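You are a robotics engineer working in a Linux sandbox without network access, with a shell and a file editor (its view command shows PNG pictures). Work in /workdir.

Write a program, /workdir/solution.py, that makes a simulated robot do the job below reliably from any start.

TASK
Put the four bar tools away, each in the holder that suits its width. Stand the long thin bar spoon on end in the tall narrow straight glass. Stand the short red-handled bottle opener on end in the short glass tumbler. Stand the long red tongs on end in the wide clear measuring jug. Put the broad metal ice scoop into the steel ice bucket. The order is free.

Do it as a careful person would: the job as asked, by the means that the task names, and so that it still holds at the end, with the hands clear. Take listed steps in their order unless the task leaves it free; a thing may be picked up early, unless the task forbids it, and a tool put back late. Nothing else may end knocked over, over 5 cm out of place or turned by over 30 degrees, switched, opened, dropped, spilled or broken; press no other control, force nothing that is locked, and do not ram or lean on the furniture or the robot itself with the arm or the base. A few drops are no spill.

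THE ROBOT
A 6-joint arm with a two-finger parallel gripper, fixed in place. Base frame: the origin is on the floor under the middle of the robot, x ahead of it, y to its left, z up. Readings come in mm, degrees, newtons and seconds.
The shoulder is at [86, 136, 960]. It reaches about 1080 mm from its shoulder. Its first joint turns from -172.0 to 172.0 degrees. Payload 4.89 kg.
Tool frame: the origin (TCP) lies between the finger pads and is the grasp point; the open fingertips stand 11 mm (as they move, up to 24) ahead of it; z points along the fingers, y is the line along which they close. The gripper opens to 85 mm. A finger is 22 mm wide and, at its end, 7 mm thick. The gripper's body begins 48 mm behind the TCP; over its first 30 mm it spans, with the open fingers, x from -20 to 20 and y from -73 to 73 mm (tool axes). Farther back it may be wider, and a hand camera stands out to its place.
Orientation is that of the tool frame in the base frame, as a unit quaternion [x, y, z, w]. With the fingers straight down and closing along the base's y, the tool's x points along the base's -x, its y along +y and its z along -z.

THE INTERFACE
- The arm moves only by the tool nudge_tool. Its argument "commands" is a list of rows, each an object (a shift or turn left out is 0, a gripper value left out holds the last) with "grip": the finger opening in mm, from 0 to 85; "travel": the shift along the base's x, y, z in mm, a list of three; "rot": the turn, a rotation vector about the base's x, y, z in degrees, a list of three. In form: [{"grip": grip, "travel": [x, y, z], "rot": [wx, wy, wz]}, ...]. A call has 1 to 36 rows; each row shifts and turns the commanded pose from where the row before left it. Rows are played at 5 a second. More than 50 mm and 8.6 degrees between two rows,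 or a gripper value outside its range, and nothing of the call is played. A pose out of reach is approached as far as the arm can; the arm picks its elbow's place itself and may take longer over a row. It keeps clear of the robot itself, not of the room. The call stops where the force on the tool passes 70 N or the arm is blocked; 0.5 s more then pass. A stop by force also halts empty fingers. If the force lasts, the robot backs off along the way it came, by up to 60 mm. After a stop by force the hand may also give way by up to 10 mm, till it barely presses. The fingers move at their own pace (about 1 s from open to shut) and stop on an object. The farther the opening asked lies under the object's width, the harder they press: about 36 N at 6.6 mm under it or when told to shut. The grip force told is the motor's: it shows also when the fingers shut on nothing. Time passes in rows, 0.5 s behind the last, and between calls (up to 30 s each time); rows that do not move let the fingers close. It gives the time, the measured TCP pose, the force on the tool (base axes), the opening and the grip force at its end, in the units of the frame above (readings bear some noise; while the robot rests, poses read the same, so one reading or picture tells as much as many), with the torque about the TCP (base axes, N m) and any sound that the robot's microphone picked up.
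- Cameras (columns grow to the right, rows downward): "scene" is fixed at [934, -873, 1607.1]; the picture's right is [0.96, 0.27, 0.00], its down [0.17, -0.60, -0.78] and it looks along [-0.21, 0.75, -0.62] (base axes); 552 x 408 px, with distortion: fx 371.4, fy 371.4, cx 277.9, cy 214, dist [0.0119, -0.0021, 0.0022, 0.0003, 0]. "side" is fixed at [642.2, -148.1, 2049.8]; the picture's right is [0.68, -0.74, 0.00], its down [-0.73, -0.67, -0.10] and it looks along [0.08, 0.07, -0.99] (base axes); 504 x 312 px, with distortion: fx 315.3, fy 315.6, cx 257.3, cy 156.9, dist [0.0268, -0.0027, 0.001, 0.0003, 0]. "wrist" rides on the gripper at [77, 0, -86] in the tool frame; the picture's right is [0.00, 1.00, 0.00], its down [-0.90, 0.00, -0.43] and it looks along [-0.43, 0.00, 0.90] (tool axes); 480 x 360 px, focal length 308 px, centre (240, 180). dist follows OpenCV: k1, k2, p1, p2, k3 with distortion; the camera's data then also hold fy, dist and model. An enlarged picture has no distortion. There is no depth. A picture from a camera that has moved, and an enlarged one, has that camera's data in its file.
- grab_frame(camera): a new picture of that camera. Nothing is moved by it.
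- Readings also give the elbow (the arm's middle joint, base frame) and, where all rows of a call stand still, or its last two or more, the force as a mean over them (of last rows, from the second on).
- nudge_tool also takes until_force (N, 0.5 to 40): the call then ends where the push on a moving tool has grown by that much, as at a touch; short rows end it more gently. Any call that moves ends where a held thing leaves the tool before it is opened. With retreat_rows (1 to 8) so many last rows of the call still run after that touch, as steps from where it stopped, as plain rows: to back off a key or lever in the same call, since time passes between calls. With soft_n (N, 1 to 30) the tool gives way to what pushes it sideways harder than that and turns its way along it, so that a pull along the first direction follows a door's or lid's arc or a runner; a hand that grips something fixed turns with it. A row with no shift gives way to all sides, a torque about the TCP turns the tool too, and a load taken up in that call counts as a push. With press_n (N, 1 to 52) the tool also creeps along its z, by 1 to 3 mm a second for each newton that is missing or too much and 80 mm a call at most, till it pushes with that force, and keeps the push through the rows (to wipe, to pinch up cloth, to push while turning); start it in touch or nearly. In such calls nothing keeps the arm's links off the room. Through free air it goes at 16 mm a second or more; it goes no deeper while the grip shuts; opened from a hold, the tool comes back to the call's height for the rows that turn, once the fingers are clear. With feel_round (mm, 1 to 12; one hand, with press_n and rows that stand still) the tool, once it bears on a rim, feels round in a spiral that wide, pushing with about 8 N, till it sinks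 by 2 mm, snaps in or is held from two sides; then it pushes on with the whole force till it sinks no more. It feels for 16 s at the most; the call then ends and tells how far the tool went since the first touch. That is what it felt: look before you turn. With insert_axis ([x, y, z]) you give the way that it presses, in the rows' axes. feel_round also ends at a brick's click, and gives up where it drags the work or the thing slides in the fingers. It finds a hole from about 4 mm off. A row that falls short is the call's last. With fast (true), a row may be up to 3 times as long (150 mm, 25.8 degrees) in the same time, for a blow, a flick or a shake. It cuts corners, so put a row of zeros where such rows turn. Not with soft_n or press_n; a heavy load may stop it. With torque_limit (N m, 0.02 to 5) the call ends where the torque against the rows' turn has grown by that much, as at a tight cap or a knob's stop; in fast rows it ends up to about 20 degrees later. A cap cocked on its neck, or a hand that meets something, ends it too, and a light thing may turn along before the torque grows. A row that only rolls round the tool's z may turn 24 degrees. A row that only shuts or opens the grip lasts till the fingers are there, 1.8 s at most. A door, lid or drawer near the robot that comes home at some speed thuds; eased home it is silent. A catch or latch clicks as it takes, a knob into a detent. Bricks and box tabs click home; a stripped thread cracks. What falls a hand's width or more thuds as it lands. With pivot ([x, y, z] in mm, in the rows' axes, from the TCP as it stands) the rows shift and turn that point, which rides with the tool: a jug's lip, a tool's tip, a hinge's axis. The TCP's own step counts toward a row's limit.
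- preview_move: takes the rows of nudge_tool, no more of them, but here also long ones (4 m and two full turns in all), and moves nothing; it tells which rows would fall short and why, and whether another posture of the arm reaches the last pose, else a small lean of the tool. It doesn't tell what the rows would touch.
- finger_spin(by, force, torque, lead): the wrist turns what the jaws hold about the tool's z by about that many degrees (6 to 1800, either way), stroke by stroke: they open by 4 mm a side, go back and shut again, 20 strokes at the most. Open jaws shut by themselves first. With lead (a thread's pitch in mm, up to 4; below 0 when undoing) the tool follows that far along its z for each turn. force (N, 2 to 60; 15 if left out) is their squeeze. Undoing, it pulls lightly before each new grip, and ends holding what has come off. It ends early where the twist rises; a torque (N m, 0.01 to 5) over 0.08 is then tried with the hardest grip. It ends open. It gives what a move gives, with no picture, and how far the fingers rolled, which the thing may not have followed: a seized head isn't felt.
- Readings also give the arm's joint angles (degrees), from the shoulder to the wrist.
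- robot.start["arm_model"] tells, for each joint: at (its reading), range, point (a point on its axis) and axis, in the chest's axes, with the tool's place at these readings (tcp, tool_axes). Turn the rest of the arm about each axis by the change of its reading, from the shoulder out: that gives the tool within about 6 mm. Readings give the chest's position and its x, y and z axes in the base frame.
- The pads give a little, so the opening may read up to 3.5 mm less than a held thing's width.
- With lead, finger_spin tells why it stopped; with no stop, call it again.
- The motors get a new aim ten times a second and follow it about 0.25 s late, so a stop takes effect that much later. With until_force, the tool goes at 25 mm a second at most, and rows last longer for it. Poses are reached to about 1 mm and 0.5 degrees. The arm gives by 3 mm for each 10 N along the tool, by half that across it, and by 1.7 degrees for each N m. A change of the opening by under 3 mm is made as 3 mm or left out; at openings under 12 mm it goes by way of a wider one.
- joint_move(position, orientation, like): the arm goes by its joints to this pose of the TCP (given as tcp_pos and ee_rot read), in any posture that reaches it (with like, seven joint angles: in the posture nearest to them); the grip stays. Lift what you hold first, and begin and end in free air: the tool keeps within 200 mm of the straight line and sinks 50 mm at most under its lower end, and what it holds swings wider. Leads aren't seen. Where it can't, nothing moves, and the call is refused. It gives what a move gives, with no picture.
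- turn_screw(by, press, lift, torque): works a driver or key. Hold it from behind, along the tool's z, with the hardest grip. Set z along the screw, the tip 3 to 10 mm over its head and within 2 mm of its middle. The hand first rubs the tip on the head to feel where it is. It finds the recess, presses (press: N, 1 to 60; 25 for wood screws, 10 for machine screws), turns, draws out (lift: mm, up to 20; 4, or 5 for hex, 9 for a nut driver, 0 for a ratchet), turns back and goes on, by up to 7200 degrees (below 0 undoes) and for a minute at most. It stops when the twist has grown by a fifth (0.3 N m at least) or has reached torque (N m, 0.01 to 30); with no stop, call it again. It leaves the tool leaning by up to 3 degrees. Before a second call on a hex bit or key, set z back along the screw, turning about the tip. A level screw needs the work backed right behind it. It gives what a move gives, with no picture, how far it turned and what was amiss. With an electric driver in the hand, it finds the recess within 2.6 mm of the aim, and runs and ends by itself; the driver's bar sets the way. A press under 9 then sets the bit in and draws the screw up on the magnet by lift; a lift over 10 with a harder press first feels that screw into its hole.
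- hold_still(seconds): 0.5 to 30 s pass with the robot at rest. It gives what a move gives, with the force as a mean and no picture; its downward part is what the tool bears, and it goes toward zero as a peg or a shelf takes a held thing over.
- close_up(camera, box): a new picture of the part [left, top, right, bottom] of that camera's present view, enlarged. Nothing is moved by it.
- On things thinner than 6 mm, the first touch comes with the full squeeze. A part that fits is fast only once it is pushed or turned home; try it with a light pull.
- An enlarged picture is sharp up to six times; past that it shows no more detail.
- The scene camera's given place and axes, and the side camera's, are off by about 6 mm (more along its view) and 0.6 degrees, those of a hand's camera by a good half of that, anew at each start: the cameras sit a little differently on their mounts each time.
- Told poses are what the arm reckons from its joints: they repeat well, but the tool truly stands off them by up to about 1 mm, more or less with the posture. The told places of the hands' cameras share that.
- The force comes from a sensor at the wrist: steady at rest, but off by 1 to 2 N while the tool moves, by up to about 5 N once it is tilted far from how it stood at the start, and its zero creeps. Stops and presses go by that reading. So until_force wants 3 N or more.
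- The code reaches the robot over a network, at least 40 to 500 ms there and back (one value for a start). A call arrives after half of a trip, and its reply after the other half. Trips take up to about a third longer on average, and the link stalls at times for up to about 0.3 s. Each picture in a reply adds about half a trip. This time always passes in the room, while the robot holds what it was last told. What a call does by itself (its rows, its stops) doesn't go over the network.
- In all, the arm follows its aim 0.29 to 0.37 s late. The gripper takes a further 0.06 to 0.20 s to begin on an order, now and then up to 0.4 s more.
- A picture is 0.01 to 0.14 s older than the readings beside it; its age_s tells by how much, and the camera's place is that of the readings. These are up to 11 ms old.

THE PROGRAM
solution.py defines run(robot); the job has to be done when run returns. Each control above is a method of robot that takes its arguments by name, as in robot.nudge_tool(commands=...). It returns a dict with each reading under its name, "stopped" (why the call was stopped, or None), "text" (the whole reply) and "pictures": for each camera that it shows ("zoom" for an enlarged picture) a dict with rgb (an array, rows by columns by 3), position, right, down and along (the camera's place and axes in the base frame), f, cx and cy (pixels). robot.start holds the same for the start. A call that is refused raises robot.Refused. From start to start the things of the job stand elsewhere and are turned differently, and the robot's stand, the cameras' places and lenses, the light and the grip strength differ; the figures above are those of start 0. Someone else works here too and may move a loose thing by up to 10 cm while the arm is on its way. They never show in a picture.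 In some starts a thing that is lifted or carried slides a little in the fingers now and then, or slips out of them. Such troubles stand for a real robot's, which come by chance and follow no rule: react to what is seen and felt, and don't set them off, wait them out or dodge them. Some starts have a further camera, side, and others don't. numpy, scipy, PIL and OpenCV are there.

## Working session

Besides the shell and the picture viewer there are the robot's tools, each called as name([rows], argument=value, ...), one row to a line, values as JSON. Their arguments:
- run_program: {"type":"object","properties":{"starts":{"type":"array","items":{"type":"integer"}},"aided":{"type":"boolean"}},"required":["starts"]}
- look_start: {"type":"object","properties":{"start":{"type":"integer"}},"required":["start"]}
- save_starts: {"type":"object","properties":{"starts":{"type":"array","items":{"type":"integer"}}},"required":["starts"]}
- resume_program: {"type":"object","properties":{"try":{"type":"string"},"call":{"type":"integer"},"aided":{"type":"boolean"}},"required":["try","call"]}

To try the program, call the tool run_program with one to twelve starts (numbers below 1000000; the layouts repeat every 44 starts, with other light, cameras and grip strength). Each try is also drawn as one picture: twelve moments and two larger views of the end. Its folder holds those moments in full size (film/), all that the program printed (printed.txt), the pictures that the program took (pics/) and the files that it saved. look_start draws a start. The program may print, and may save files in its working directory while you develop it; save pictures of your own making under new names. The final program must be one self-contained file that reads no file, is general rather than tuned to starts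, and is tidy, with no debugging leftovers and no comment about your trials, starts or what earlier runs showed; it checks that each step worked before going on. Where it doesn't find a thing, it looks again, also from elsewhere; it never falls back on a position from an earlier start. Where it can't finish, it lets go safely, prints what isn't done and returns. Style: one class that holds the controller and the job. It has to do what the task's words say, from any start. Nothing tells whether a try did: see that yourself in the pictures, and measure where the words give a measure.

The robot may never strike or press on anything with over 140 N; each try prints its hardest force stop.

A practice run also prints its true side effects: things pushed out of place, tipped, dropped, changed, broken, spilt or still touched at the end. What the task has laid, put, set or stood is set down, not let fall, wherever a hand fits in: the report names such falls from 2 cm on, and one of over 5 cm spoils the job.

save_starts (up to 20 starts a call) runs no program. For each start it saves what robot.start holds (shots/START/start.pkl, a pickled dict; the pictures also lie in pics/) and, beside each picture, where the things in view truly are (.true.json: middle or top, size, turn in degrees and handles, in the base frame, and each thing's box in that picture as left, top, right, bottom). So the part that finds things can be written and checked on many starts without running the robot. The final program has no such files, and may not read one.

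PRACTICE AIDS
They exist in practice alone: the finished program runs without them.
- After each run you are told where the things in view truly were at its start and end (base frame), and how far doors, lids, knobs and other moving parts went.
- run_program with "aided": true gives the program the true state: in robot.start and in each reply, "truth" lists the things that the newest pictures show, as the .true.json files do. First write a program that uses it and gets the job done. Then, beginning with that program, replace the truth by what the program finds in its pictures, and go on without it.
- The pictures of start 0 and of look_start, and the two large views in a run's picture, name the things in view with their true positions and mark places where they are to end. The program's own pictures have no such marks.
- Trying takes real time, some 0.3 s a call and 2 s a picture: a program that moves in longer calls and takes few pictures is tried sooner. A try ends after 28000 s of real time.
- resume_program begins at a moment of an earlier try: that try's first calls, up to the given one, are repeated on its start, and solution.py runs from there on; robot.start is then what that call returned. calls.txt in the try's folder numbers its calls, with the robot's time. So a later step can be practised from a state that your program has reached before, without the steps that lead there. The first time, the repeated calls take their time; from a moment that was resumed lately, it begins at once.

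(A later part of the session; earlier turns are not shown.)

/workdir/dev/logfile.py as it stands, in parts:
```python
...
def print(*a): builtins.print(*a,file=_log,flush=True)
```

View /workdir/runs/045_start309/film.png

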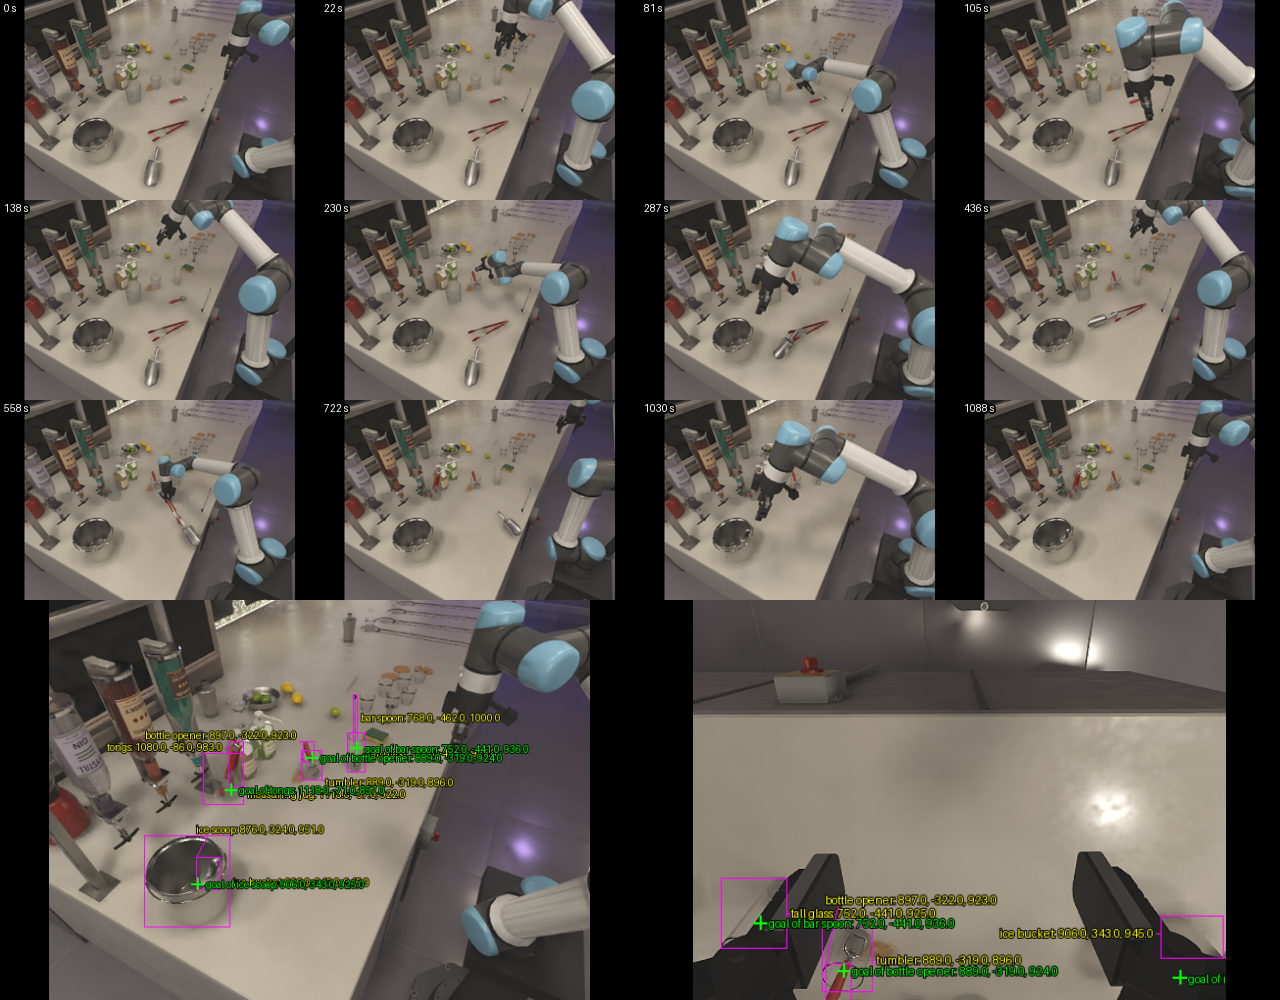

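```bash
cd /workdir; cut -c1-170 runs/045_start309/calls.txt | sed -n '195,345p'
```

```text
195 403.6 s nudge_tool
196 403.8 s grab_frame
197 406.7 s nudge_tool
198 406.9 s grab_frame
199 410.0 s nudge_tool
200 410.2 s grab_frame
201 412.3 s nudge_tool
202 412.5 s grab_frame
203 415.3 s nudge_tool
204 415.4 s grab_frame
205 418.3 s nudge_tool
206 418.4 s grab_frame
207 421.2 s nudge_tool
208 421.3 s grab_frame
209 424.2 s nudge_tool
210 424.3 s grab_frame
211 426.9 s nudge_tool
212 427.1 s grab_frame
213 429.9 s nudge_tool
214 430.1 s grab_frame
215 432.9 s nudge_tool
216 433.0 s grab_frame
217 435.8 s nudge_tool
218 436.0 s grab_frame
219 438.9 s nudge_tool
220 439.1 s grab_frame
221 441.9 s nudge_tool
222 442.0 s grab_frame
223 473.7 s nudge_tool
224 478.3 s nudge_tool
225 478.4 s grab_frame
226 478.7 s close_up
227 484.6 s nudge_tool
228 488.0 s nudge_tool
229 489.0 s nudge_tool
230 489.1 s grab_frame
231 489.4 s close_up
232 492.9 s nudge_tool
233 494.8 s nudge_tool
234 501.0 s nudge_tool
235 501.1 s close_up
236 501.4 s close_up
237 501.9 s grab_frame
238 506.3 s nudge_tool
239 506.5 s close_up
240 506.7 s close_up
241 507.3 s grab_frame
242 509.7 s nudge_tool
243 509.9 s close_up
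244 510.1 s close_up
245 510.7 s grab_frame
246 513.0 s nudge_tool
247 513.2 s close_up
248 513.5 s close_up
249 513.9 s grab_frame
250 515.5 s nudge_tool
251 517.4 s nudge_tool
252 518.6 s nudge_tool
253 521.4 s nudge_tool
254 521.6 s close_up
255 521.8 s close_up
256 522.5 s grab_frame
257 525.7 s nudge_tool
258 525.9 s close_up
259 526.1 s close_up
260 526.5 s grab_frame
261 529.0 s nudge_tool
262 529.2 s close_up
263 529.4 s close_up
264 529.8 s grab_frame
265 532.2 s nudge_tool
266 533.9 s nudge_tool
267 535.1 s nudge_tool
268 537.8 s nudge_tool
269 538.0 s close_up
270 538.2 s close_up
271 538.8 s grab_frame
272 541.9 s nudge_tool
273 542.1 s close_up
274 542.4 s close_up
275 542.8 s grab_frame
276 545.1 s nudge_tool
277 545.5 s close_up
278 545.7 s close_up
279 546.2 s grab_frame
280 547.7 s nudge_tool
281 549.4 s nudge_tool
282 550.6 s nudge_tool
283 556.7 s nudge_tool
284 558.1 s nudge_tool
285 559.1 s nudge_tool
286 561.3 s nudge_tool
287 564.3 s nudge_tool
288 565.9 s nudge_tool
289 570.4 s nudge_tool
290 570.6 s grab_frame
291 570.8 s close_up
292 571.1 s close_up
293 574.2 s nudge_tool
294 574.4 s grab_frame
295 577.3 s nudge_tool
296 577.5 s grab_frame
297 580.6 s nudge_tool
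298 580.8 s grab_frame
299 582.9 s nudge_tool
300 583.1 s grab_frame
301 585.9 s nudge_tool
302 586.0 s grab_frame
303 588.8 s nudge_tool
304 589.0 s grab_frame
305 591.8 s nudge_tool
306 592.0 s grab_frame
307 594.7 s nudge_tool
308 594.9 s grab_frame
309 597.4 s nudge_tool
310 597.6 s grab_frame
311 600.5 s nudge_tool
312 600.7 s grab_frame
313 603.5 s nudge_tool
314 603.6 s grab_frame
315 606.4 s nudge_tool
316 606.6 s grab_frame
317 609.4 s nudge_tool
318 609.5 s grab_frame
319 612.1 s nudge_tool
320 612.3 s grab_frame
321 644.2 s nudge_tool
322 649.4 s nudge_tool
323 649.5 s grab_frame
324 649.8 s close_up
325 655.8 s nudge_tool
326 659.3 s nudge_tool
327 660.3 s nudge_tool
328 660.4 s grab_frame
329 660.7 s close_up
330 663.9 s nudge_tool
331 665.7 s nudge_tool
332 670.6 s nudge_tool
333 670.8 s close_up
334 671.0 s close_up
335 671.6 s grab_frame
336 675.1 s nudge_tool
337 675.2 s close_up
338 675.5 s close_up
339 675.9 s grab_frame
340 677.3 s nudge_tool
341 684.5 s nudge_tool
342 687.5 s nudge_tool
343 687.6 s close_up
344 687.9 s close_up
345 688.4 s grab_frame
```

```bash
cd /workdir; python3 -c "
from PIL import Image
ims=[Image.open('runs/045_start309/film/'+n) for n in ['06_287s.png','07_436s.png','08_558s.png','09_722s.png']]
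print(ims[0].size)
w,h=ims[0].size
o=Image.new('RGB',(2*w,2*h))
for i,m in enumerate(ims): o.paste(m,((i%2)*w,(i//2)*h))
o.save('view/a.png')
"
```

```text
(640, 400)
```

View /workdir/view/a.png

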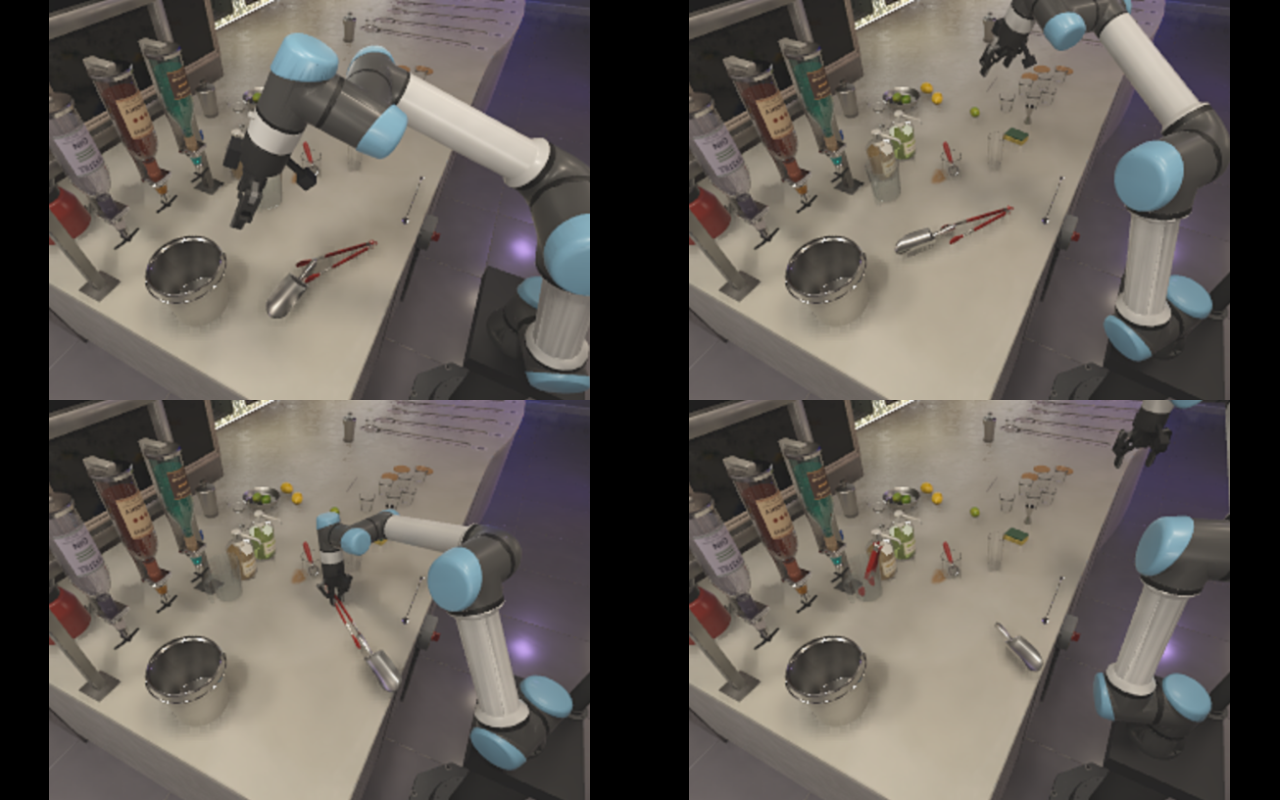

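```bash
cd /workdir; ls runs/045_start309/pics | grep png | sed -n '95,165p' | tr '\n' ' '; cat dev/p4_job.py
```

```text
214_zoom.png 215_wrist.png 224_wrist.png 225_zoom.png 226_zoom.png 228_wrist.png 230_wrist.png 232_wrist.png 235_wrist.png 237_wrist.png 239_wrist.png 241_wrist.png 243_wrist.png 245_wrist.png 247_wrist.png 249_wrist.png 252_wrist.png 254_wrist.png 256_wrist.png 260_wrist.png 261_zoom.png 265_wrist.png 266_zoom.png 271_zoom.png 272_zoom.png 273_wrist.png 275_zoom.png 276_zoom.png 277_wrist.png 279_zoom.png 280_zoom.png 281_wrist.png 283_zoom.png 284_zoom.png 285_wrist.png 290_zoom.png 291_zoom.png 292_wrist.png 294_zoom.png 295_zoom.png 296_wrist.png 299_zoom.png 300_zoom.png 301_wrist.png 306_zoom.png 307_zoom.png 308_wrist.png 310_zoom.png 311_zoom.png 312_wrist.png 314_zoom.png 315_zoom.png 316_wrist.png 328_wrist.png 329_zoom.png 330_zoom.png 332_wrist.png 334_wrist.png 336_wrist.png 338_wrist.png 340_wrist.png 343_wrist.png 345_wrist.png 347_wrist.png 349_wrist.png 351_wrist.png 353_wrist.png 355_wrist.png 357_wrist.png 359_wrist.png 363_wrist.png 
    # ---------------------------------------------------------------- the job

    def land(self, tool, grip, grasp):
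        """Lowers the open fingers round a tool until they feel the counter, then gives them room to close."""
        growth = fingertip_depth(grasp, np.mean(grip.held)) - fingertip_depth(grasp, grip.opening)
        touch = shifted(grasp, -growth * UP)
        if not self.slide(self.approach(touch, 10), 5.0, until_force=5.0):
            self.slide(shifted(touch, -8 * UP), 1.0, until_force=4.0)
        if self.pose[2, 3] - touch[2, 3] > 3:
            raise Setback(f"the fingers met something over the {tool.name}")
        if tool is not SPOON:
            self.slide(shifted(self.pose, (growth + (0 if grip.lean else 3)) * UP))

    def take(self, tool, grip, lift):
        """Shuts the fingers on a tool and lifts it that far."""
        self.set_opening(0.0)
        self.opening = self.reading["grip_width"]
        if not grip.held[0] <= self.opening <= grip.held[1]:
            self.set_opening(grip.opening)
            raise Setback(f"the fingers missed the {tool.name}")
        self.held, self.grip, self.taken_from, self.taken_at = tool, grip, self.where.pop(tool), self.pose
        self.first_lay.setdefault(tool, self.taken_from)
        self.in_hand = gripped(np.linalg.inv(self.pose) @ self.taken_from)
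        self.slide(shifted(self.pose, lift * UP), 10.0)

    def pick(self, tool):
        """Takes a tool that lies on the counter."""
        planned = levelled(tool, self.where[tool])
        grip, grasp, _ = self.plan_grasp(tool, self.where[tool])
        if grasp is None:
            raise Setback(f"there is no room to take the {tool.name}")
        self.set_opening(grip.opening)
        self.travel(self.approach(grasp, APPROACH))
        self.confirm(tool, 10)
        self.land(tool, grip, levelled(tool, self.where[tool]) @ np.linalg.inv(planned) @ grasp)
        self.confirm(tool, 5)
        self.take(tool, grip, LIFT)

    def pick_upright(self, tool):
        """Takes a tool that leans against the outside of a holder."""
        grip, lift = tool.grips[0], tool.holder.height + HOVER
        grasp, entry = self.plan_upright_grasp(tool, grip, lift)
        self.set_opening(grip.opening)
        self.travel(entry)
        if self.slide(grasp, 5.0, until_force=4.0):
            raise Setback(f"the fingers met something before the {tool.name}")
        self.take(tool, grip, lift)

    def lay_down(self, hand):
        """Lays the held tool on the counter with the TCP at about this pose."""
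        self.travel(shifted(hand, LIFT * UP))
        self.slide(shifted(hand, -15 * UP), 2.0, until_force=3.0)
        spreading = fingertip_depth(hand, self.grip.opening) - fingertip_depth(hand, self.opening)
        self.slide(shifted(self.pose, (max(spreading, 0) + 1) * UP))
        self.where[self.part_with()] = hand @ self.in_hand
        self.set_opening(self.grip.opening)
        self.slide(self.approach(self.pose, APPROACH), 10.0)

    def line_up(self):
        """Brings the held tool's tip over the middle of its holder, by sight; returns the TCP's pose for letting go."""
        hover, final, cost = self.plan_stand(self.held, self.grip, self.in_hand)
        for look, tolerance in enumerate((6, 6, 12, 16, 16)):
            if cost == np.inf:
                break
            self.travel(hover if look else self.plan_halt(hover))
            self.in_hand = self.watch_held_tool()
            hover, final, cost = self.plan_stand(self.held, self.grip, self.in_hand, hover)
            if cost < np.inf and apart(self.held, self.pose @ self.in_hand, hover @ self.in_hand) < tolerance:
                self.slide(hover, 10.0)
                return final
        raise Setback(f"the {self.held.name} cannot be lined up with the {self.held.holder.name}")

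    def lower(self, final):
        """Lowers the held tool until it feels its holder's floor; True if it does, and is not seen outside."""
        stopped = (self.slide(shifted(final, 14 * UP), 5.0, until_force=4.0)
                   or self.slide(shifted(final, -20 * UP), 1.5, until_force=3.0))
        if not stopped or self.pose[2, 3] - final[2, 3] > 20:
            return False
        return self.held.holder is BUCKET or self.tip_in_holder(self.held, self.pose @ self.watch_held_tool())

    def stand(self):
        tool = self.held
        for _ in range(3):
            final = self.line_up()
            hover = self.pose
            if self.lower(final):
                self.let_go()
                around = np.r_[middle(tool.holder, self.where[tool.holder]) + 50 * UP, tool.length / 2 + 70][None]
                if not self.is_standing(tool, [self.look("wrist"), self.look("scene", around)]):
                    raise Setback(f"the {tool.name} is not seen in the {tool.holder.name}")
                return
            self.slide(hover, 10.0)
        raise Setback(f"the {tool.name} does not go into the {tool.holder.name}")

    def let_go(self):
        """Leaves the held tool in its holder."""
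        tool = self.part_with()
        self.set_opening(self.grip.opening)
        self.slide(self.withdrawn(self.pose, tool, self.in_hand, RETREAT), 10.0)

    def put_away(self, tool):
        """Takes a tool and stands it; where the grasp at hand does not suit that, the tool is first laid afresh."""
        self.stood.discard(tool)
        for regrasps_left in (2, 1, 0):
            if abs(self.where[tool][2, 0]) > 0.45:
                self.pick_upright(tool)
            else:
                self.pick(tool)
            cost = self.plan_stand(tool, self.grip, self.in_hand)[2]
            parking, onward = self.plan_parking() if regrasps_left and cost > 45 else (None, np.inf)
            if parking is None or onward + 10 >= cost:
                return self.stand()
            self.lay_down(parking)

    def get_clear(self):
        """Lays down what is held, and takes the hand up from the counter."""
        if self.held:
            parking, _ = self.plan_parking()
            self.lay_down(self.taken_at if parking is None else parking)
        if self.pose[2, 3] < COUNTER + APPROACH:
            self.slide(self.approach(self.pose, COUNTER + APPROACH - self.pose[2, 3]), 10.0)

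    def abandon(self):
        """Lowers the held tool straight down until it rests on something, and leaves it there."""
        with suppress(Setback, self.robot.Refused):
            self.slide(shifted(self.pose, (COUNTER - self.pose[2, 3]) * UP), 5.0, until_force=3.0)
            self.let_go()

    def put_all_away(self, tools):
        while tools:
            tool = self.next_tool(tools)
            self.attempts[tool] += 1
            self.put_away(tool)
            tools.remove(tool)

    def run(self):
        """Surveys the counter and puts away what lies there, until all is done. An unseen thing is sought first."""
        done, searches = [], 0
        for rounds_left in range(19, -1, -1):
            try:
                self.get_clear()
                done = self.survey()
                ready = [tool for tool in TOOLS if tool in self.where and tool.holder in self.where]
                searches = searches + 1 if len(done + ready) < len(TOOLS) else 0
                if len(done) == len(TOOLS) or (searches > 4 and not ready) or not rounds_left:
                    break
                if searches not in (1, 2):
                    self.put_all_away(ready)
            except (Setback, self.robot.Refused) as setback:
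                print(f"Setback: {setback}.")
        if self.held:
            self.abandon()
        with suppress(Setback, self.robot.Refused):
            self.travel(self.pose_in(self.robot.start))
        for tool in TOOLS:
            if tool not in done:
                print(f"Not done: the {tool.name} is not seen in the {tool.holder.name}.")
```

```bash
cd /workdir; python3 -c "
from PIL import Image, ImageDraw
ns=['260_wrist','261_zoom','265_wrist','266_zoom','271_zoom','272_zoom','273_wrist','275_zoom','276_zoom','277_wrist','279_zoom','281_wrist','285_wrist','290_zoom','292_wrist','296_wrist']
o=Image.new('RGB',(4*360,4*270))
for i,n in enumerate(ns):
    m=Image.open('runs/045_start309/pics/'+n+'.png').convert('RGB'); m.thumbnail((360,270)); ImageDraw.Draw(m).text((3,3),n,fill=(255,255,0)); o.paste(m,((i%4)*360,(i//4)*270))
o.save('view/a.png')
"; cat dev/p3_move.py
```

```text
    # ---------------------------------------------------------------- moving

    def nudge(self, rows, **options):
        """Plays rows; returns why they stopped early, or None. A tool that leaves the fingers is a setback."""
        self.reading = self.robot.nudge_tool(commands=rows, **options)
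        if self.held and self.reading["grip_width"] < self.grip.held[0]:
            raise Setback(f"the {self.part_with().name} slipped out of the fingers")
        return self.reading["stopped"]

    def part_with(self):
        """Notes that the held tool leaves the fingers here, and returns it."""
        tool, self.held = self.held, None
        pose = self.pose @ self.in_hand
        self.left_at[tool] = middle(tool, pose)[:2]
        if self.tip_in_holder(tool, pose):
            self.stood.add(tool)
        return tool

    def tip_in_holder(self, tool, pose):
        """Whether a tool at that pose has its tip in or over its holder."""
        return np.linalg.norm(pose[:2, 3] - self.where[tool.holder][:2, 3]) < tool.holder.radius

    def follow(self, poses, **options):
        """Goes through poses that lie a row apart; returns why the arm stopped early, or None."""
        for first in range(0, len(poses), 36):
            way = np.concatenate([[self.pose], poses[first:first + 36]])
            turns = Rotation.from_matrix(way[1:, :3, :3] @ np.swapaxes(way[:-1, :3, :3], 1, 2))
            rows = [{"travel": shift.tolist(), "rot": rot.tolist()}
                    for shift, rot in zip(np.diff(way[:, :3, 3], axis=0), turns.as_rotvec(degrees=True))]
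            stopped = self.nudge(rows, **options)
            if stopped:
                return stopped
        return None

    def slide(self, goal, step=25.0, **options):
        """Goes straight to a nearby pose."""
        start, end = self.coordinates(self.pose), self.coordinates(goal)
        count = int(max(np.linalg.norm((end - start)[:3]) / step, np.linalg.norm((end - start)[3:]) / 0.1)) + 1
        return self.follow(self.poses_at(np.linspace(start, end, count + 1)[1:]), **options)

    def travel(self, goal):
        stopped = self.follow(self.route(goal))
        if stopped or np.linalg.norm(self.pose[:3, 3] - goal[:3, 3]) > 6:
            raise Setback(f"the arm did not arrive ({stopped})")

    def set_opening(self, opening):
        self.nudge([{"grip": float(opening)}, {}, {}])
        self.opening = opening
```

View /workdir/view/a.png

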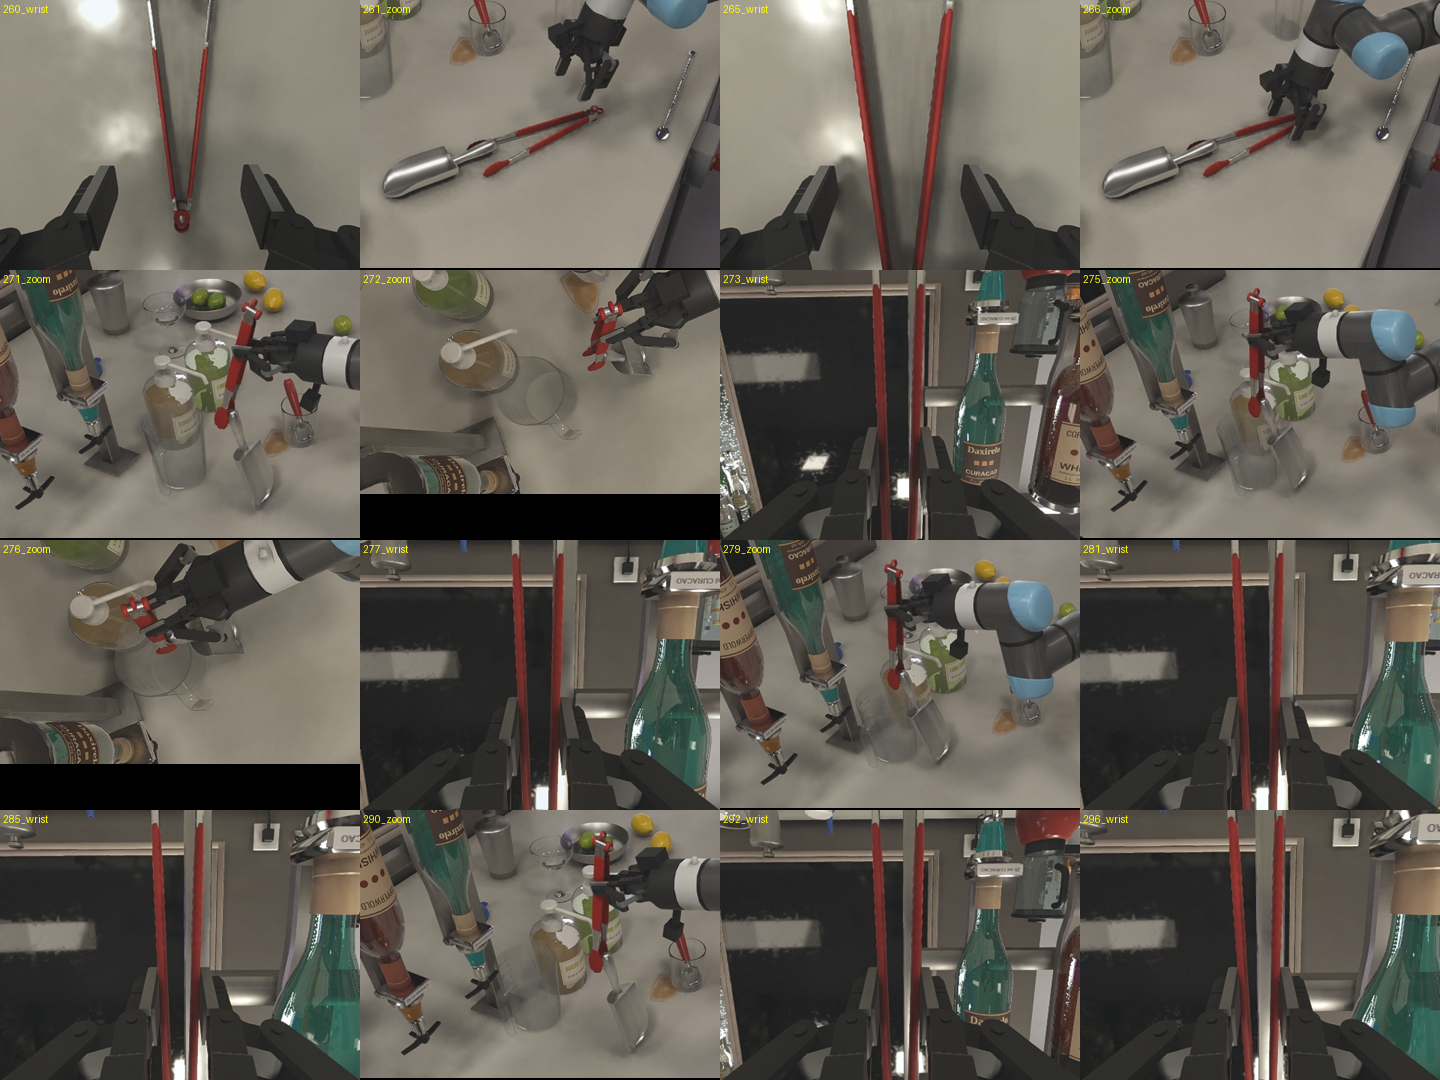

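```bash
cd /workdir; cat dev/p2_plan.py
```

```text
class Setback(Exception):
    """A step did not work out; the job looks again and retries."""


class BarTidier:
    """The controller and the job."""

    def __init__(self, robot):
        self.robot = robot
        self.reading = robot.start
        self.where = {}         # the pose of each holder and of each lying tool, as last seen
        self.first_lay = {}     # for a tool that has been held, the pose in which it was first taken
        self.left_at = {}       # and where it last left the fingers
        self.stood = set()      # the tools that left the fingers in or over their holders
        self.attempts = dict.fromkeys(TOOLS, 0)
        self.held = None        # the tool between the fingers
        self.grip = None        # the grip that it is held by
        self.in_hand = None     # its pose in the TCP's frame
        self.taken_from = None  # the pose in which it lay
        self.taken_at = None    # the pose of the TCP when it was taken
        self.opening = 85.0
        self.corrections = {}   # for each camera, from its told pose to its true one
        self.random = np.random.default_rng(0)
        self.read_arm_model(robot.start)

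    # ---------------------------------------------------------------- the arm

    def read_arm_model(self, start):
        model = start["arm_model"]
        points = np.array(model["point"]) + start["chest position"]
        across = np.array(model["axis"][1])
        flat = points - np.outer(points @ across, across)
        tcp = np.array(model["tcp"]) + start["chest position"]
        self.base = points[0]
        self.upper_arm = np.linalg.norm(flat[3] - flat[1])
        self.forearm = np.linalg.norm(flat[4] - flat[3])
        self.wrist_link = np.linalg.norm((points[6] - points[5]) @ np.array(model["axis"][5]))
        self.hand_length = (tcp - points[5]) @ np.array(model["axis"][6])
        self.offsets = (points - self.base) @ across
        self.limits = np.radians(np.delete(model["range"], 2, 0))

    @staticmethod
    def pose_in(reading):
        return rigid(Rotation.from_quat(reading["ee_rot"]).as_matrix(), reading["tcp_pos"])

    @property
    def pose(self):
        return self.pose_in(self.reading)

    def joints(self, pose):
        """Joint angles for TCP poses, and their margin to the range that keeps the arm clear of itself."""
        wrist = pose[..., :3, 3] - self.hand_length * pose[..., :3, 2] - self.base
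        span = np.maximum(np.hypot(wrist[..., 0], wrist[..., 1]), self.offsets[5] + 1)
        pan = np.arctan2(wrist[..., 1], wrist[..., 0]) - np.arcsin(self.offsets[5] / span)
        m = turn(2, -pan) @ pose[..., :3, :3] @ FINGERS_DOWN
        pitch = np.arctan2(m[..., 0, 2], m[..., 2, 2])
        swing = np.arcsin(np.clip(m[..., 1, 2], -1, 1))
        roll = -np.arctan2(m[..., 1, 0], m[..., 1, 1])
        out = np.sqrt(span ** 2 - self.offsets[5] ** 2) - self.wrist_link * np.cos(pitch)
        high = wrist[..., 2] + self.wrist_link * np.sin(pitch)
        a, b = self.upper_arm, self.forearm
        elbow = np.arccos(np.clip((out ** 2 + high ** 2 - a * a - b * b) / (2 * a * b), -1, 1))
        lift = np.arctan2(out, high) - np.arctan2(b * np.sin(elbow), a + b * np.cos(elbow))
        q = np.stack([pan, lift, elbow, lift + elbow - pitch, swing + np.pi / 2, roll], -1)
        low = np.maximum(self.limits[:, 0], np.radians([-100, -60, 12, -60, 20, -172]))
        top = np.minimum(self.limits[:, 1], np.radians([100, 100, 150, 245, 144, 172]))
        return q, np.minimum(q - low, top - q).min(-1)

    def arm_spheres(self, q):
        """Spheres that enclose the wrist (2), the forearm (6) and the upper arm (5)."""
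        def point(out, side, high):
            return np.stack(np.broadcast_arrays(out, side, high), -1)
        lift, bend = q[..., 1], q[..., 1] + q[..., 2]
        elbow = self.upper_arm * point(np.sin(lift), 0.0, np.cos(lift))
        wrist = elbow + self.forearm * point(np.sin(bend), 0.0, np.cos(bend))
        parts = [(wrist + [0, self.offsets[5], 0], 68), (wrist + [0, self.offsets[5] / 2, 0], 58)]
        parts += [(wrist + s * (elbow - wrist) + [0, self.offsets[3], 0], 62 if s else 76)
                  for s in np.linspace(0, 1, 6)]
        parts += [(s * elbow + [0, self.offsets[1], 0], 62) for s in np.linspace(0, 1, 5)]
        centres = carried(rigid(turn(2, q[..., 0]), self.base), np.stack([p for p, _ in parts], -2))
        radii = np.broadcast_to(np.array([[r] for _, r in parts], float), centres.shape[:-1] + (1,))
        return np.concatenate([centres, radii], -1)

    # ---------------------------------------------------------------- clearance

    def holder_gap(self, spheres, holder):
        """Least distance from spheres to a holder's wall, bail, handle and spout, and to a tool standing in it."""
        where = self.where[holder]
        out = np.linalg.norm(spheres[..., :2] - where[:2, 3], axis=-1)
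        above = spheres[..., 2] - COUNTER - holder.height
        radius = holder.radius + holder.taper * np.minimum(above, 0) / holder.height
        wall = np.hypot(out - radius, np.maximum(above, 0)) - holder.wall
        gap = np.minimum(wall, np.hypot(out - np.clip(out, holder.radius, holder.girth), np.maximum(above + 14, 0)))
        for tool in TOOLS:
            if tool.holder is holder and tool not in self.where and tool is not self.held:
                top = holder.floor + tool.length - holder.height
                cone = holder.radius + holder.overhang * np.clip(above / top, 0, 1)
                gap = np.minimum(gap, np.maximum(out - cone, above - top))
        gap = (gap - spheres[..., 3]).min(-1)
        if holder is JUG:
            gap = np.minimum(gap, sphere_gap(spheres, placed_spheres(where, JUG_HANDLE_AND_SPOUT)))
        return gap

    def things_gap(self, spheres, but=()):
        """Least distance from spheres to the holders and the lying tools."""
        gaps = [np.full(spheres.shape[:-2], 500.0)]
        for thing, where in self.where.items():
            if thing not in but:
                gaps.append(self.holder_gap(spheres, thing) if thing in HOLDERS
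                            else sphere_gap(spheres, placed_spheres(where, tool_spheres(thing, True))) + 6)
        return np.min(gaps, 0)

    def back_line(self):
        """The bar's bottles and pumps stand right behind the holders: x of the backmost holder's axis."""
        return max([850.0] + [self.where[holder][0, 3] for holder in HOLDERS if holder in self.where])

    def clearance(self, pose, opening, load=None, working_on=None):
        """Room around the arm, the hand and its load (tool, pose in the TCP's frame); negative when out of reach.

        For the tool that is being worked on, the fingers may touch it and the counter, and it may enter its holder.
        """
        q, margin = self.joints(pose)
        arm, hand = self.arm_spheres(q), placed_spheres(pose, hand_spheres(opening))
        robot = np.concatenate([hand, arm[..., :8, :]], -2)
        cargo = placed_spheres(pose @ load[1], tool_spheres(load[0])) if load else hand[..., :0, :]
        moving = np.concatenate([robot, cargo], -2)
        aloft = robot[..., 4:, :] if working_on else moving
        gaps = [(aloft[..., 2] - aloft[..., 3]).min(-1) - COUNTER,
                (arm[..., :8, 2] - arm[..., :8, 3]).min(-1) - COUNTER - 10,
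                sphere_gap(np.concatenate([hand, cargo], -2), arm[..., 3:, :]),
                self.back_line() + 60 - (moving[..., 0] + moving[..., 3]).max(-1),
                self.things_gap(robot, [working_on])]
        if working_on:
            gaps += [self.things_gap(cargo, [working_on, working_on.holder])] if load else []
        elif load:
            lever = np.linalg.norm(cargo[..., :2] - pose[..., None, :2, 3], axis=-1, keepdims=True)
            gaps.append(self.things_gap(np.concatenate([cargo, cargo - SAG * lever * np.r_[UP, 0]], -2)))
        return np.minimum(np.min(gaps, 0), np.where(margin > 0, np.inf, 500 * margin - 10))

    def strain(self, poses, room, opening):
        """A cost for TCP poses that grows with little room, joints near their ends and a hand near the bottles."""
        hand = placed_spheres(poses, hand_spheres(opening))
        beyond = (hand[..., 0] + hand[..., 3]).max(-1) - self.back_line() + 30
        cost = 200 / np.clip(room, 1, 35) + 2 / np.clip(self.joints(poses)[1], 0.02, 0.3) + np.maximum(beyond, 0) / 2
        return np.where(room > 1, cost, np.inf)

    # ---------------------------------------------------------------- planning

    def whim(self, tool, count):
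        """Random costs for so many choices; after several attempts at a tool they give the other choices a chance."""
        return self.random.uniform(0, 6 * max(self.attempts[tool] - 2, 0), count)

    @staticmethod
    def grasps(tool, grip):
        """Ways to take a tool: TCP poses in its frame with the fingertips on the counter, and a cost for each."""
        leans = np.unique(np.linspace(-grip.lean, grip.lean, 7))
        place, slant, lean, flip = combinations(grip.places, grip.slants, leans, (0, np.pi))
        cost = grip.cost + 0.15 * np.abs(place - place[0]) + 0.2 * np.abs(slant - slant[0]) + np.abs(lean)
        slant, lean = np.radians(slant), np.radians(lean)
        rotation = turn(0, lean) @ turn(1, slant) @ FINGERS_DOWN @ turn(2, flip)
        height = fingertip_depth(rotation, np.mean(grip.held)) - tool.axis
        return rigid(rotation, np.c_[place + 0.7 * height * np.tan(slant), -height * np.tan(lean), height]), cost

    @staticmethod
    def approach(grasp, distance):
        """The pose from which a grasp is entered: backed off upward and along the fingers, but to neither side."""
        up = UP - grasp[..., :3, 1] * grasp[..., 2:3, 1]
        return shifted(grasp, distance * (0.75 * up - 0.3 * grasp[..., :3, 2]))

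    @staticmethod
    def withdrawn(pose, tool, in_hand, distance):
        """The pose to which the hand draws back from a tool that it has stood: sideways off it, and upward."""
        away = in_hand[2, 0] * in_hand[:3, 0] - UP
        way = pose[..., :3, :3] @ away / np.linalg.norm(away) + tool.rise * UP
        return shifted(pose, distance * way / np.hypot(1, tool.rise))

    def stands(self, tool):
        """Poses of a tool that hovers over its holder and that leans in it, and a cost for each pair."""
        holder = tool.holder
        share, toward, roll = combinations((0.5, 1.0, 1.6), np.radians(np.arange(0, 360, 30)),
                                           np.radians(np.arange(0, 360, 15)))
        lean = np.radians(holder.lean)
        rotation = turn(2, toward) @ turn(1, share * lean - np.pi / 2) @ turn(0, roll)
        set_back = (holder.height - holder.floor) * np.maximum(np.tan(share * lean) - np.tan(lean), 0)
        foot = self.where[holder][:3, 3]
        tip = foot + holder.floor * UP - set_back[:, None] * np.c_[np.cos(toward), np.sin(toward), 0 * toward]
        cost = 5 * np.abs(np.sin(roll)) + 2 * (1 + np.cos(toward)) + 6 * np.abs(share - 1)
        return rigid(rotation, foot + (holder.height + HOVER) * UP), rigid(rotation, tip), cost

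    def side_on(self, poses):
        """For TCP poses, how squarely the scene camera sees the plane in which a held tool can swing, from 0 to 1."""
        sight = poses[:, :3, 3] - self.robot.start["pictures"]["scene"]["position"]
        return np.abs((poses[:, :3, 1] * sight).sum(-1)) / np.linalg.norm(sight, axis=-1)

    def joint_way(self, poses, other):
        """By how much the joints turn in all between TCP poses and another one."""
        return np.abs(self.joints(poses)[0] - self.joints(other)[0]).sum(1)

    def plan_stand(self, tool, grip, in_hand, like=None):
        """The best TCP poses for hovering and for letting go with the tool held like this, and their cost."""
        hovers, finals, cost = self.stands(tool)
        hovers, finals = hovers @ np.linalg.inv(in_hand), finals @ np.linalg.inv(in_hand)
        keep = np.minimum(self.joints(hovers)[1], self.joints(finals)[1]) > 0
        if not keep.any():
            return None, None, np.inf
        hovers, finals, cost = hovers[keep], finals[keep], cost[keep]
        going_in = hovers, (hovers + finals) / 2, shifted(finals, -3 * UP)
        going_off = [self.withdrawn(finals, tool, in_hand, share * RETREAT) for share in (0.25, 0.6, 1)]
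        room = np.min([self.clearance(poses, grip.opening, (tool, in_hand), tool) for poses in going_in]
                      + [self.clearance(poses, grip.opening, None, tool) for poses in going_off], 0)
        cost = cost + np.maximum(self.strain(hovers, room, grip.opening), self.strain(finals, room, grip.opening))
        cost = cost + 3 * hovers[:, 2, 2] + 3 + 25 * np.maximum(0.4 - self.side_on(hovers), 0)
        if like is None:
            best = np.argmin(cost + 3 * self.whim(tool, len(cost)))
        else:
            best = np.argmin(cost + 20 * np.linalg.norm(hovers[:, :3, :3] - like[:3, :3], axis=(1, 2)))
        return hovers[best], finals[best], cost[best]

    def plan_halt(self, hover):
        """A TCP pose short of this one, where a swing of the held tool is well seen and does not reach the bottles."""
        load = self.held, self.in_hand
        short = max((hover @ self.in_hand)[0, 3] + 140 - self.back_line(), 0)
        share, aside, up, yaw = combinations((1.0, 0.7, 0.4, 0.0), (0, -60, 60), (0, 50, 100),
                                             np.radians((0, -25, 25, -50, 50)))
        poses = rigid(turn(2, yaw) @ hover[:3, :3], hover[:3, 3] + np.c_[-share * short, aside, up])
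        cost = self.strain(poses, self.clearance(poses, self.opening, load), self.opening)
        cost += 80 * np.maximum(0.55 - self.side_on(poses), 0) + 4 * self.joint_way(poses, hover)
        return poses[np.argmin(cost + (np.abs(aside) + up) / 10 - share * short / 4)]

    def grasp_strain(self, tool, grip, hands):
        """The strain of going into these TCP poses on the counter, and of rising from them."""
        way = [self.approach(hands, distance) for distance in (0, 40, APPROACH)] + [shifted(hands, LIFT * UP)]
        return self.strain(hands, self.clearance(np.array(way), grip.opening, None, tool).min(0), grip.opening)

    def least_cost(self, tool):
        """The cost of taking and standing a tool that lies so freely that any grasp can be had."""
        best = np.inf
        for grip in tool.grips:
            grasps, cost = self.grasps(tool, replace(grip, lean=0))
            for k in np.argsort(cost):
                if cost[k] + 25 < best:
                    best = min(best, cost[k] + self.plan_stand(tool, grip, np.linalg.inv(grasps[k]))[2])
        return best

    def plan_grasp(self, tool, where):
        """The best grip and TCP pose for taking a tool that lies there, and the cost of that and of standing it.

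        Where a grasp does not suit the holder, the cost is that of laying the tool afresh for one that does.
        """
        best = None, None, np.inf
        afresh = np.clip(50 + self.least_cost(tool), 100, 475)
        for grip in tool.grips:
            grasps, cost = self.grasps(tool, grip)
            hands = levelled(tool, where) @ grasps
            sunk = COUNTER + fingertip_depth(hands, np.mean(grip.held)) - hands[:, 2, 3]
            hands = shifted(hands, np.outer(np.maximum(sunk, 0), UP))
            cost = cost + self.whim(tool, len(cost)) + self.grasp_strain(tool, grip, hands)
            for k in np.argsort(cost)[:48]:
                if cost[k] + 18 < best[2]:
                    total = cost[k] + min(self.plan_stand(tool, grip, np.linalg.inv(hands[k]) @ where)[2], afresh)
                    if total < best[2]:
                        best = grip, hands[k], total
        return best

    def plan_parking(self):
        """A TCP pose that lays the held tool on a free spot among the things, and the cost of going on from there."""
        tool, usual = self.held, self.held.grips[0]
        known = *self.where.items(), *self.first_lay.items(), (tool, self.taken_from)
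        spots = np.array([middle(thing, where)[:2] for thing, where in known])
        x, y = (self.random.dirichlet(np.r_[np.full(len(spots) - 1, 0.25), 1.5], 600) @ spots).T
        flat = posed(tool, resting(tool, x, y, self.random.uniform(-np.pi, np.pi, len(x))))
        wheres = flat @ np.linalg.inv(levelled(tool, self.taken_from)) @ self.taken_from
        hands = wheres @ np.linalg.inv(self.in_hand)
        room = self.things_gap(placed_spheres(wheres, tool_spheres(tool, True)))
        cost = np.where(room > 20, self.grasp_strain(tool, self.grip, hands) + 300 / np.clip(room, 20, 60), np.inf)
        onward = np.min([self.grasp_strain(tool, usual, flat @ grasp) for grasp in self.grasps(tool, usual)[0][:2]], 0)
        best = np.argsort(cost + np.minimum(onward, 100))[:4]
        onward = [self.plan_grasp(tool, wheres[k])[2] if np.isfinite(cost[k]) else np.inf for k in best]
        k = best[np.argmin(cost[best] + np.minimum(onward, 500))]
        return (hands[k] if np.isfinite(cost[k]) else None), min(onward)

    def plan_upright_grasp(self, tool, grip, lift):
        """The best TCP pose for taking a tool that stands, and the pose from which it is entered."""
        place, roll, slant, flip = combinations(grip.places, np.radians(np.arange(0, 360, 15)),
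                                                np.radians((0, 15, 30)), (0, np.pi))
        grasps = rigid(turn(0, roll) @ turn(1, slant) @ FINGERS_DOWN @ turn(2, flip), np.outer(place, (1, 0, 0)))
        hands = self.where[tool] @ grasps
        way = np.array([shifted(hands, -APPROACH * hands[:, :3, 2]), hands, shifted(hands, lift * UP)])
        cost = self.strain(hands, self.clearance(way, grip.opening, None, tool).min(0), grip.opening)
        if np.isinf(cost.min()):
            raise Setback(f"there is no room to take the {tool.name}")
        cost += 0.15 * np.abs(place - place[0]) + 10 * slant + self.whim(tool, len(cost))
        if tool is TONGS:
            cost += 20 * np.abs(np.sin(roll)) + 100 * np.abs(np.sin(2 * roll))
        return way[1::-1, min(np.argsort(cost)[:16], key=lambda k: cost[k] + min(
            self.plan_stand(tool, grip, np.linalg.inv(grasps[k]))[2], 100))]

    def plan_look(self, holder, earlier=()):
        """A TCP pose from which the hand camera looks into a holder, from another side than the earlier views.

        It looks steeply where the holder's wall hides what is in it.
        """
        mount = np.linalg.inv(self.pose_in(self.robot.start)) @ View(self.robot.start["pictures"]["wrist"]).told
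        side, tilt, roll, distance = combinations(np.radians(np.arange(0, 360, 30)), np.radians((3, 12, 22, 35)),
                                                  np.radians(np.arange(0, 360, 30)), (320, 400))
        rotation = turn(2, side) @ turn(1, tilt) @ turn(2, roll) @ FINGERS_DOWN
        target = self.where[holder][:3, 3] + 0.7 * holder.height * UP
        poses = rigid(rotation, target - distance[:, None] * rotation[:, :, 2]) @ np.linalg.inv(mount)
        cost = self.strain(poses, self.clearance(poses, self.opening) - 15, self.opening) + distance / 20
        cost += (90 if holder is BUCKET else -30) * tilt + self.random.uniform(0, 8, len(poses))
        cost += 5 * self.joint_way(poses, self.pose)
        for view in earlier:
            cost += 200 * np.maximum(rotation[:, :, 2] @ view.pose[:3, 2] - 0.75, 0)
        if np.isinf(cost.min()):
            raise Setback(f"there is no room to look into the {holder.name}")
        return poses[cost.argmin()]

    def next_tool(self, tools):
        """The tool to put away next: the first one, unless it keeps failing or another order is clearly easier."""
        def cost(tool):
            return min(self.plan_grasp(tool, self.where[tool])[2], 500)

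        totals = []
        for tool in tools:
            own, lying = cost(tool), self.where.pop(tool)
            others = sum(cost(other) for other in tools if other is not tool)
            reluctance = 6 * len(totals) + 40 * max(self.attempts[tool] - 3, 0)
            totals.append(own * (2 if own == 500 else 1) + others + reluctance)
            self.where[tool] = lying
        return tools[np.argmin(totals)]

    def coordinates(self, pose):
        """A pose as position, tilt vector and heading; straight lines in these keep the last joint in its range."""
        z = pose[:3, 2]
        tilt = np.array([z[1], -z[0], 0.0]) / np.sinc(np.arccos(np.clip(-z[2], -1, 1)) / np.pi)
        level = Rotation.from_rotvec(-tilt).as_matrix() @ pose[:3, :3] @ FINGERS_DOWN
        q = self.joints(pose)[0]
        heading = q[0] - q[5] + wrapped(np.arctan2(level[1, 0], level[0, 0]) - q[0] + q[5])
        return np.r_[pose[:3, 3], tilt[:2], heading]

    @staticmethod
    def poses_at(c):
        tilts = np.concatenate([c[..., 3:5], 0 * c[..., 5:]], -1).reshape(-1, 3)
        tilt = Rotation.from_rotvec(tilts).as_matrix().reshape(c.shape[:-1] + (3, 3))
        return rigid(tilt @ turn(2, c[..., 5]) @ FINGERS_DOWN, c[..., :3])

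    def drop_risk(self, poses):
        """How badly a fall of the held tool would end at these TCP poses: high up, near an edge or over a holder."""
        centre = middle(self.held, poses @ self.in_hand)
        spots = np.array([where[:2, 3] for where in self.where.values()])
        outside = np.maximum(520 - centre[..., 0], 0) + np.maximum(centre[..., 1] - spots[:, 1].max() + 60, 0)
        level = 1 - np.abs((poses @ self.in_hand)[..., 2, 0])
        body = carried(poses @ self.in_hand, tool_spheres(self.held)[::2, :3])[..., :2]
        over = sum(np.clip(holder.girth + 70 - np.linalg.norm(body - where[:2, 3], axis=-1).min(-1), 0, 70)
                   for holder, where in self.where.items() if holder in HOLDERS and holder is not self.held.holder)
        return (centre[..., 2] - COUNTER) / 200 * (1 + 2 * level) + outside / 50 + over / 20

    def route(self, goal):
        """Poses along a clear way to the goal, a row apart; the way is a curve bent by a random search."""
        start, end = self.coordinates(self.pose), self.coordinates(goal)
        load = (self.held, self.in_hand) if self.held else None
        ends = self.clearance(np.array([self.pose, goal]), self.opening, load) - 3

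        def curves(bends, count):
            s = np.linspace(0, 1, count)[:, None]
            weights = np.c_[4 * s * (1 - s) ** 3, 6 * s ** 2 * (1 - s) ** 2, 4 * s ** 3 * (1 - s)]
            c = start + s * (end - start) + weights @ bends
            d = np.diff(c, axis=-2, prepend=c[..., :1, :])
            return c, np.maximum(np.linalg.norm(d[..., :3], axis=-1) / 40, np.linalg.norm(d[..., 3:], axis=-1) / 0.125)

        def rate(bends, count):
            c, steps = curves(bends, count)
            done, poses = np.cumsum(steps, -1), self.poses_at(c)
            wanted = np.minimum(ends[0] + 8 * done, ends[1] + 8 * (done[..., -1:] - done))
            room = self.clearance(poses, self.opening, load)
            whirl = np.abs(np.diff(self.joints(poses)[0], axis=-2)).max(-1) / (steps[..., 1:] + 0.01)
            fault = np.maximum(np.minimum(wanted, 12) - room, 0).mean(-1) + np.maximum(whirl.max(-1) - 0.3, 0)
            cost = done[..., -1] + 2 * np.maximum(np.minimum(wanted, 45) - room, 0).max(-1).clip(0, 60)
            risk = (self.drop_risk(poses) * steps).sum(-1) if load else 0
            return cost + risk + 100 * fault + 50 * (fault > 0), fault

        size = min(curves(np.zeros((3, 6)), 2)[1].sum() / 10, 1.0)
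        for rise in (100, 250, 400):
            mean = np.tile([-0.2 * rise, 0, rise, 0, 0, 0], (3, 1)) * size
            spread = np.tile([rise, rise, rise, 0.4, 0.4, 0.3 * abs(end - start)[5] + 0.1], (3, 1)) * size
            best = np.array([0 * mean, mean])
            for _ in range(6):
                bends = np.concatenate([best, mean + spread * self.random.normal(size=(50, 3, 6))])
                best = bends[np.argsort(rate(bends, 30)[0])[:8]]
                mean, spread = best.mean(0), 0.4 * spread + 0.6 * best.std(0)
            cost, fault = rate(best, 100)
            if fault[cost.argmin()] < 0.03:
                c, steps = curves(best[cost.argmin()], 200)
                done = np.cumsum(steps)
                pace = np.ones(int(done[-1]) + 3)
                pace[[0, 1, -2, -1]] = 0.35, 0.7, 0.7, 0.35
                marks = np.cumsum(pace) / pace.sum() * done[-1]
                return self.poses_at(np.stack([np.interp(marks, done, column) for column in c.T], 1))
        raise Setback("no clear way for the arm")
```

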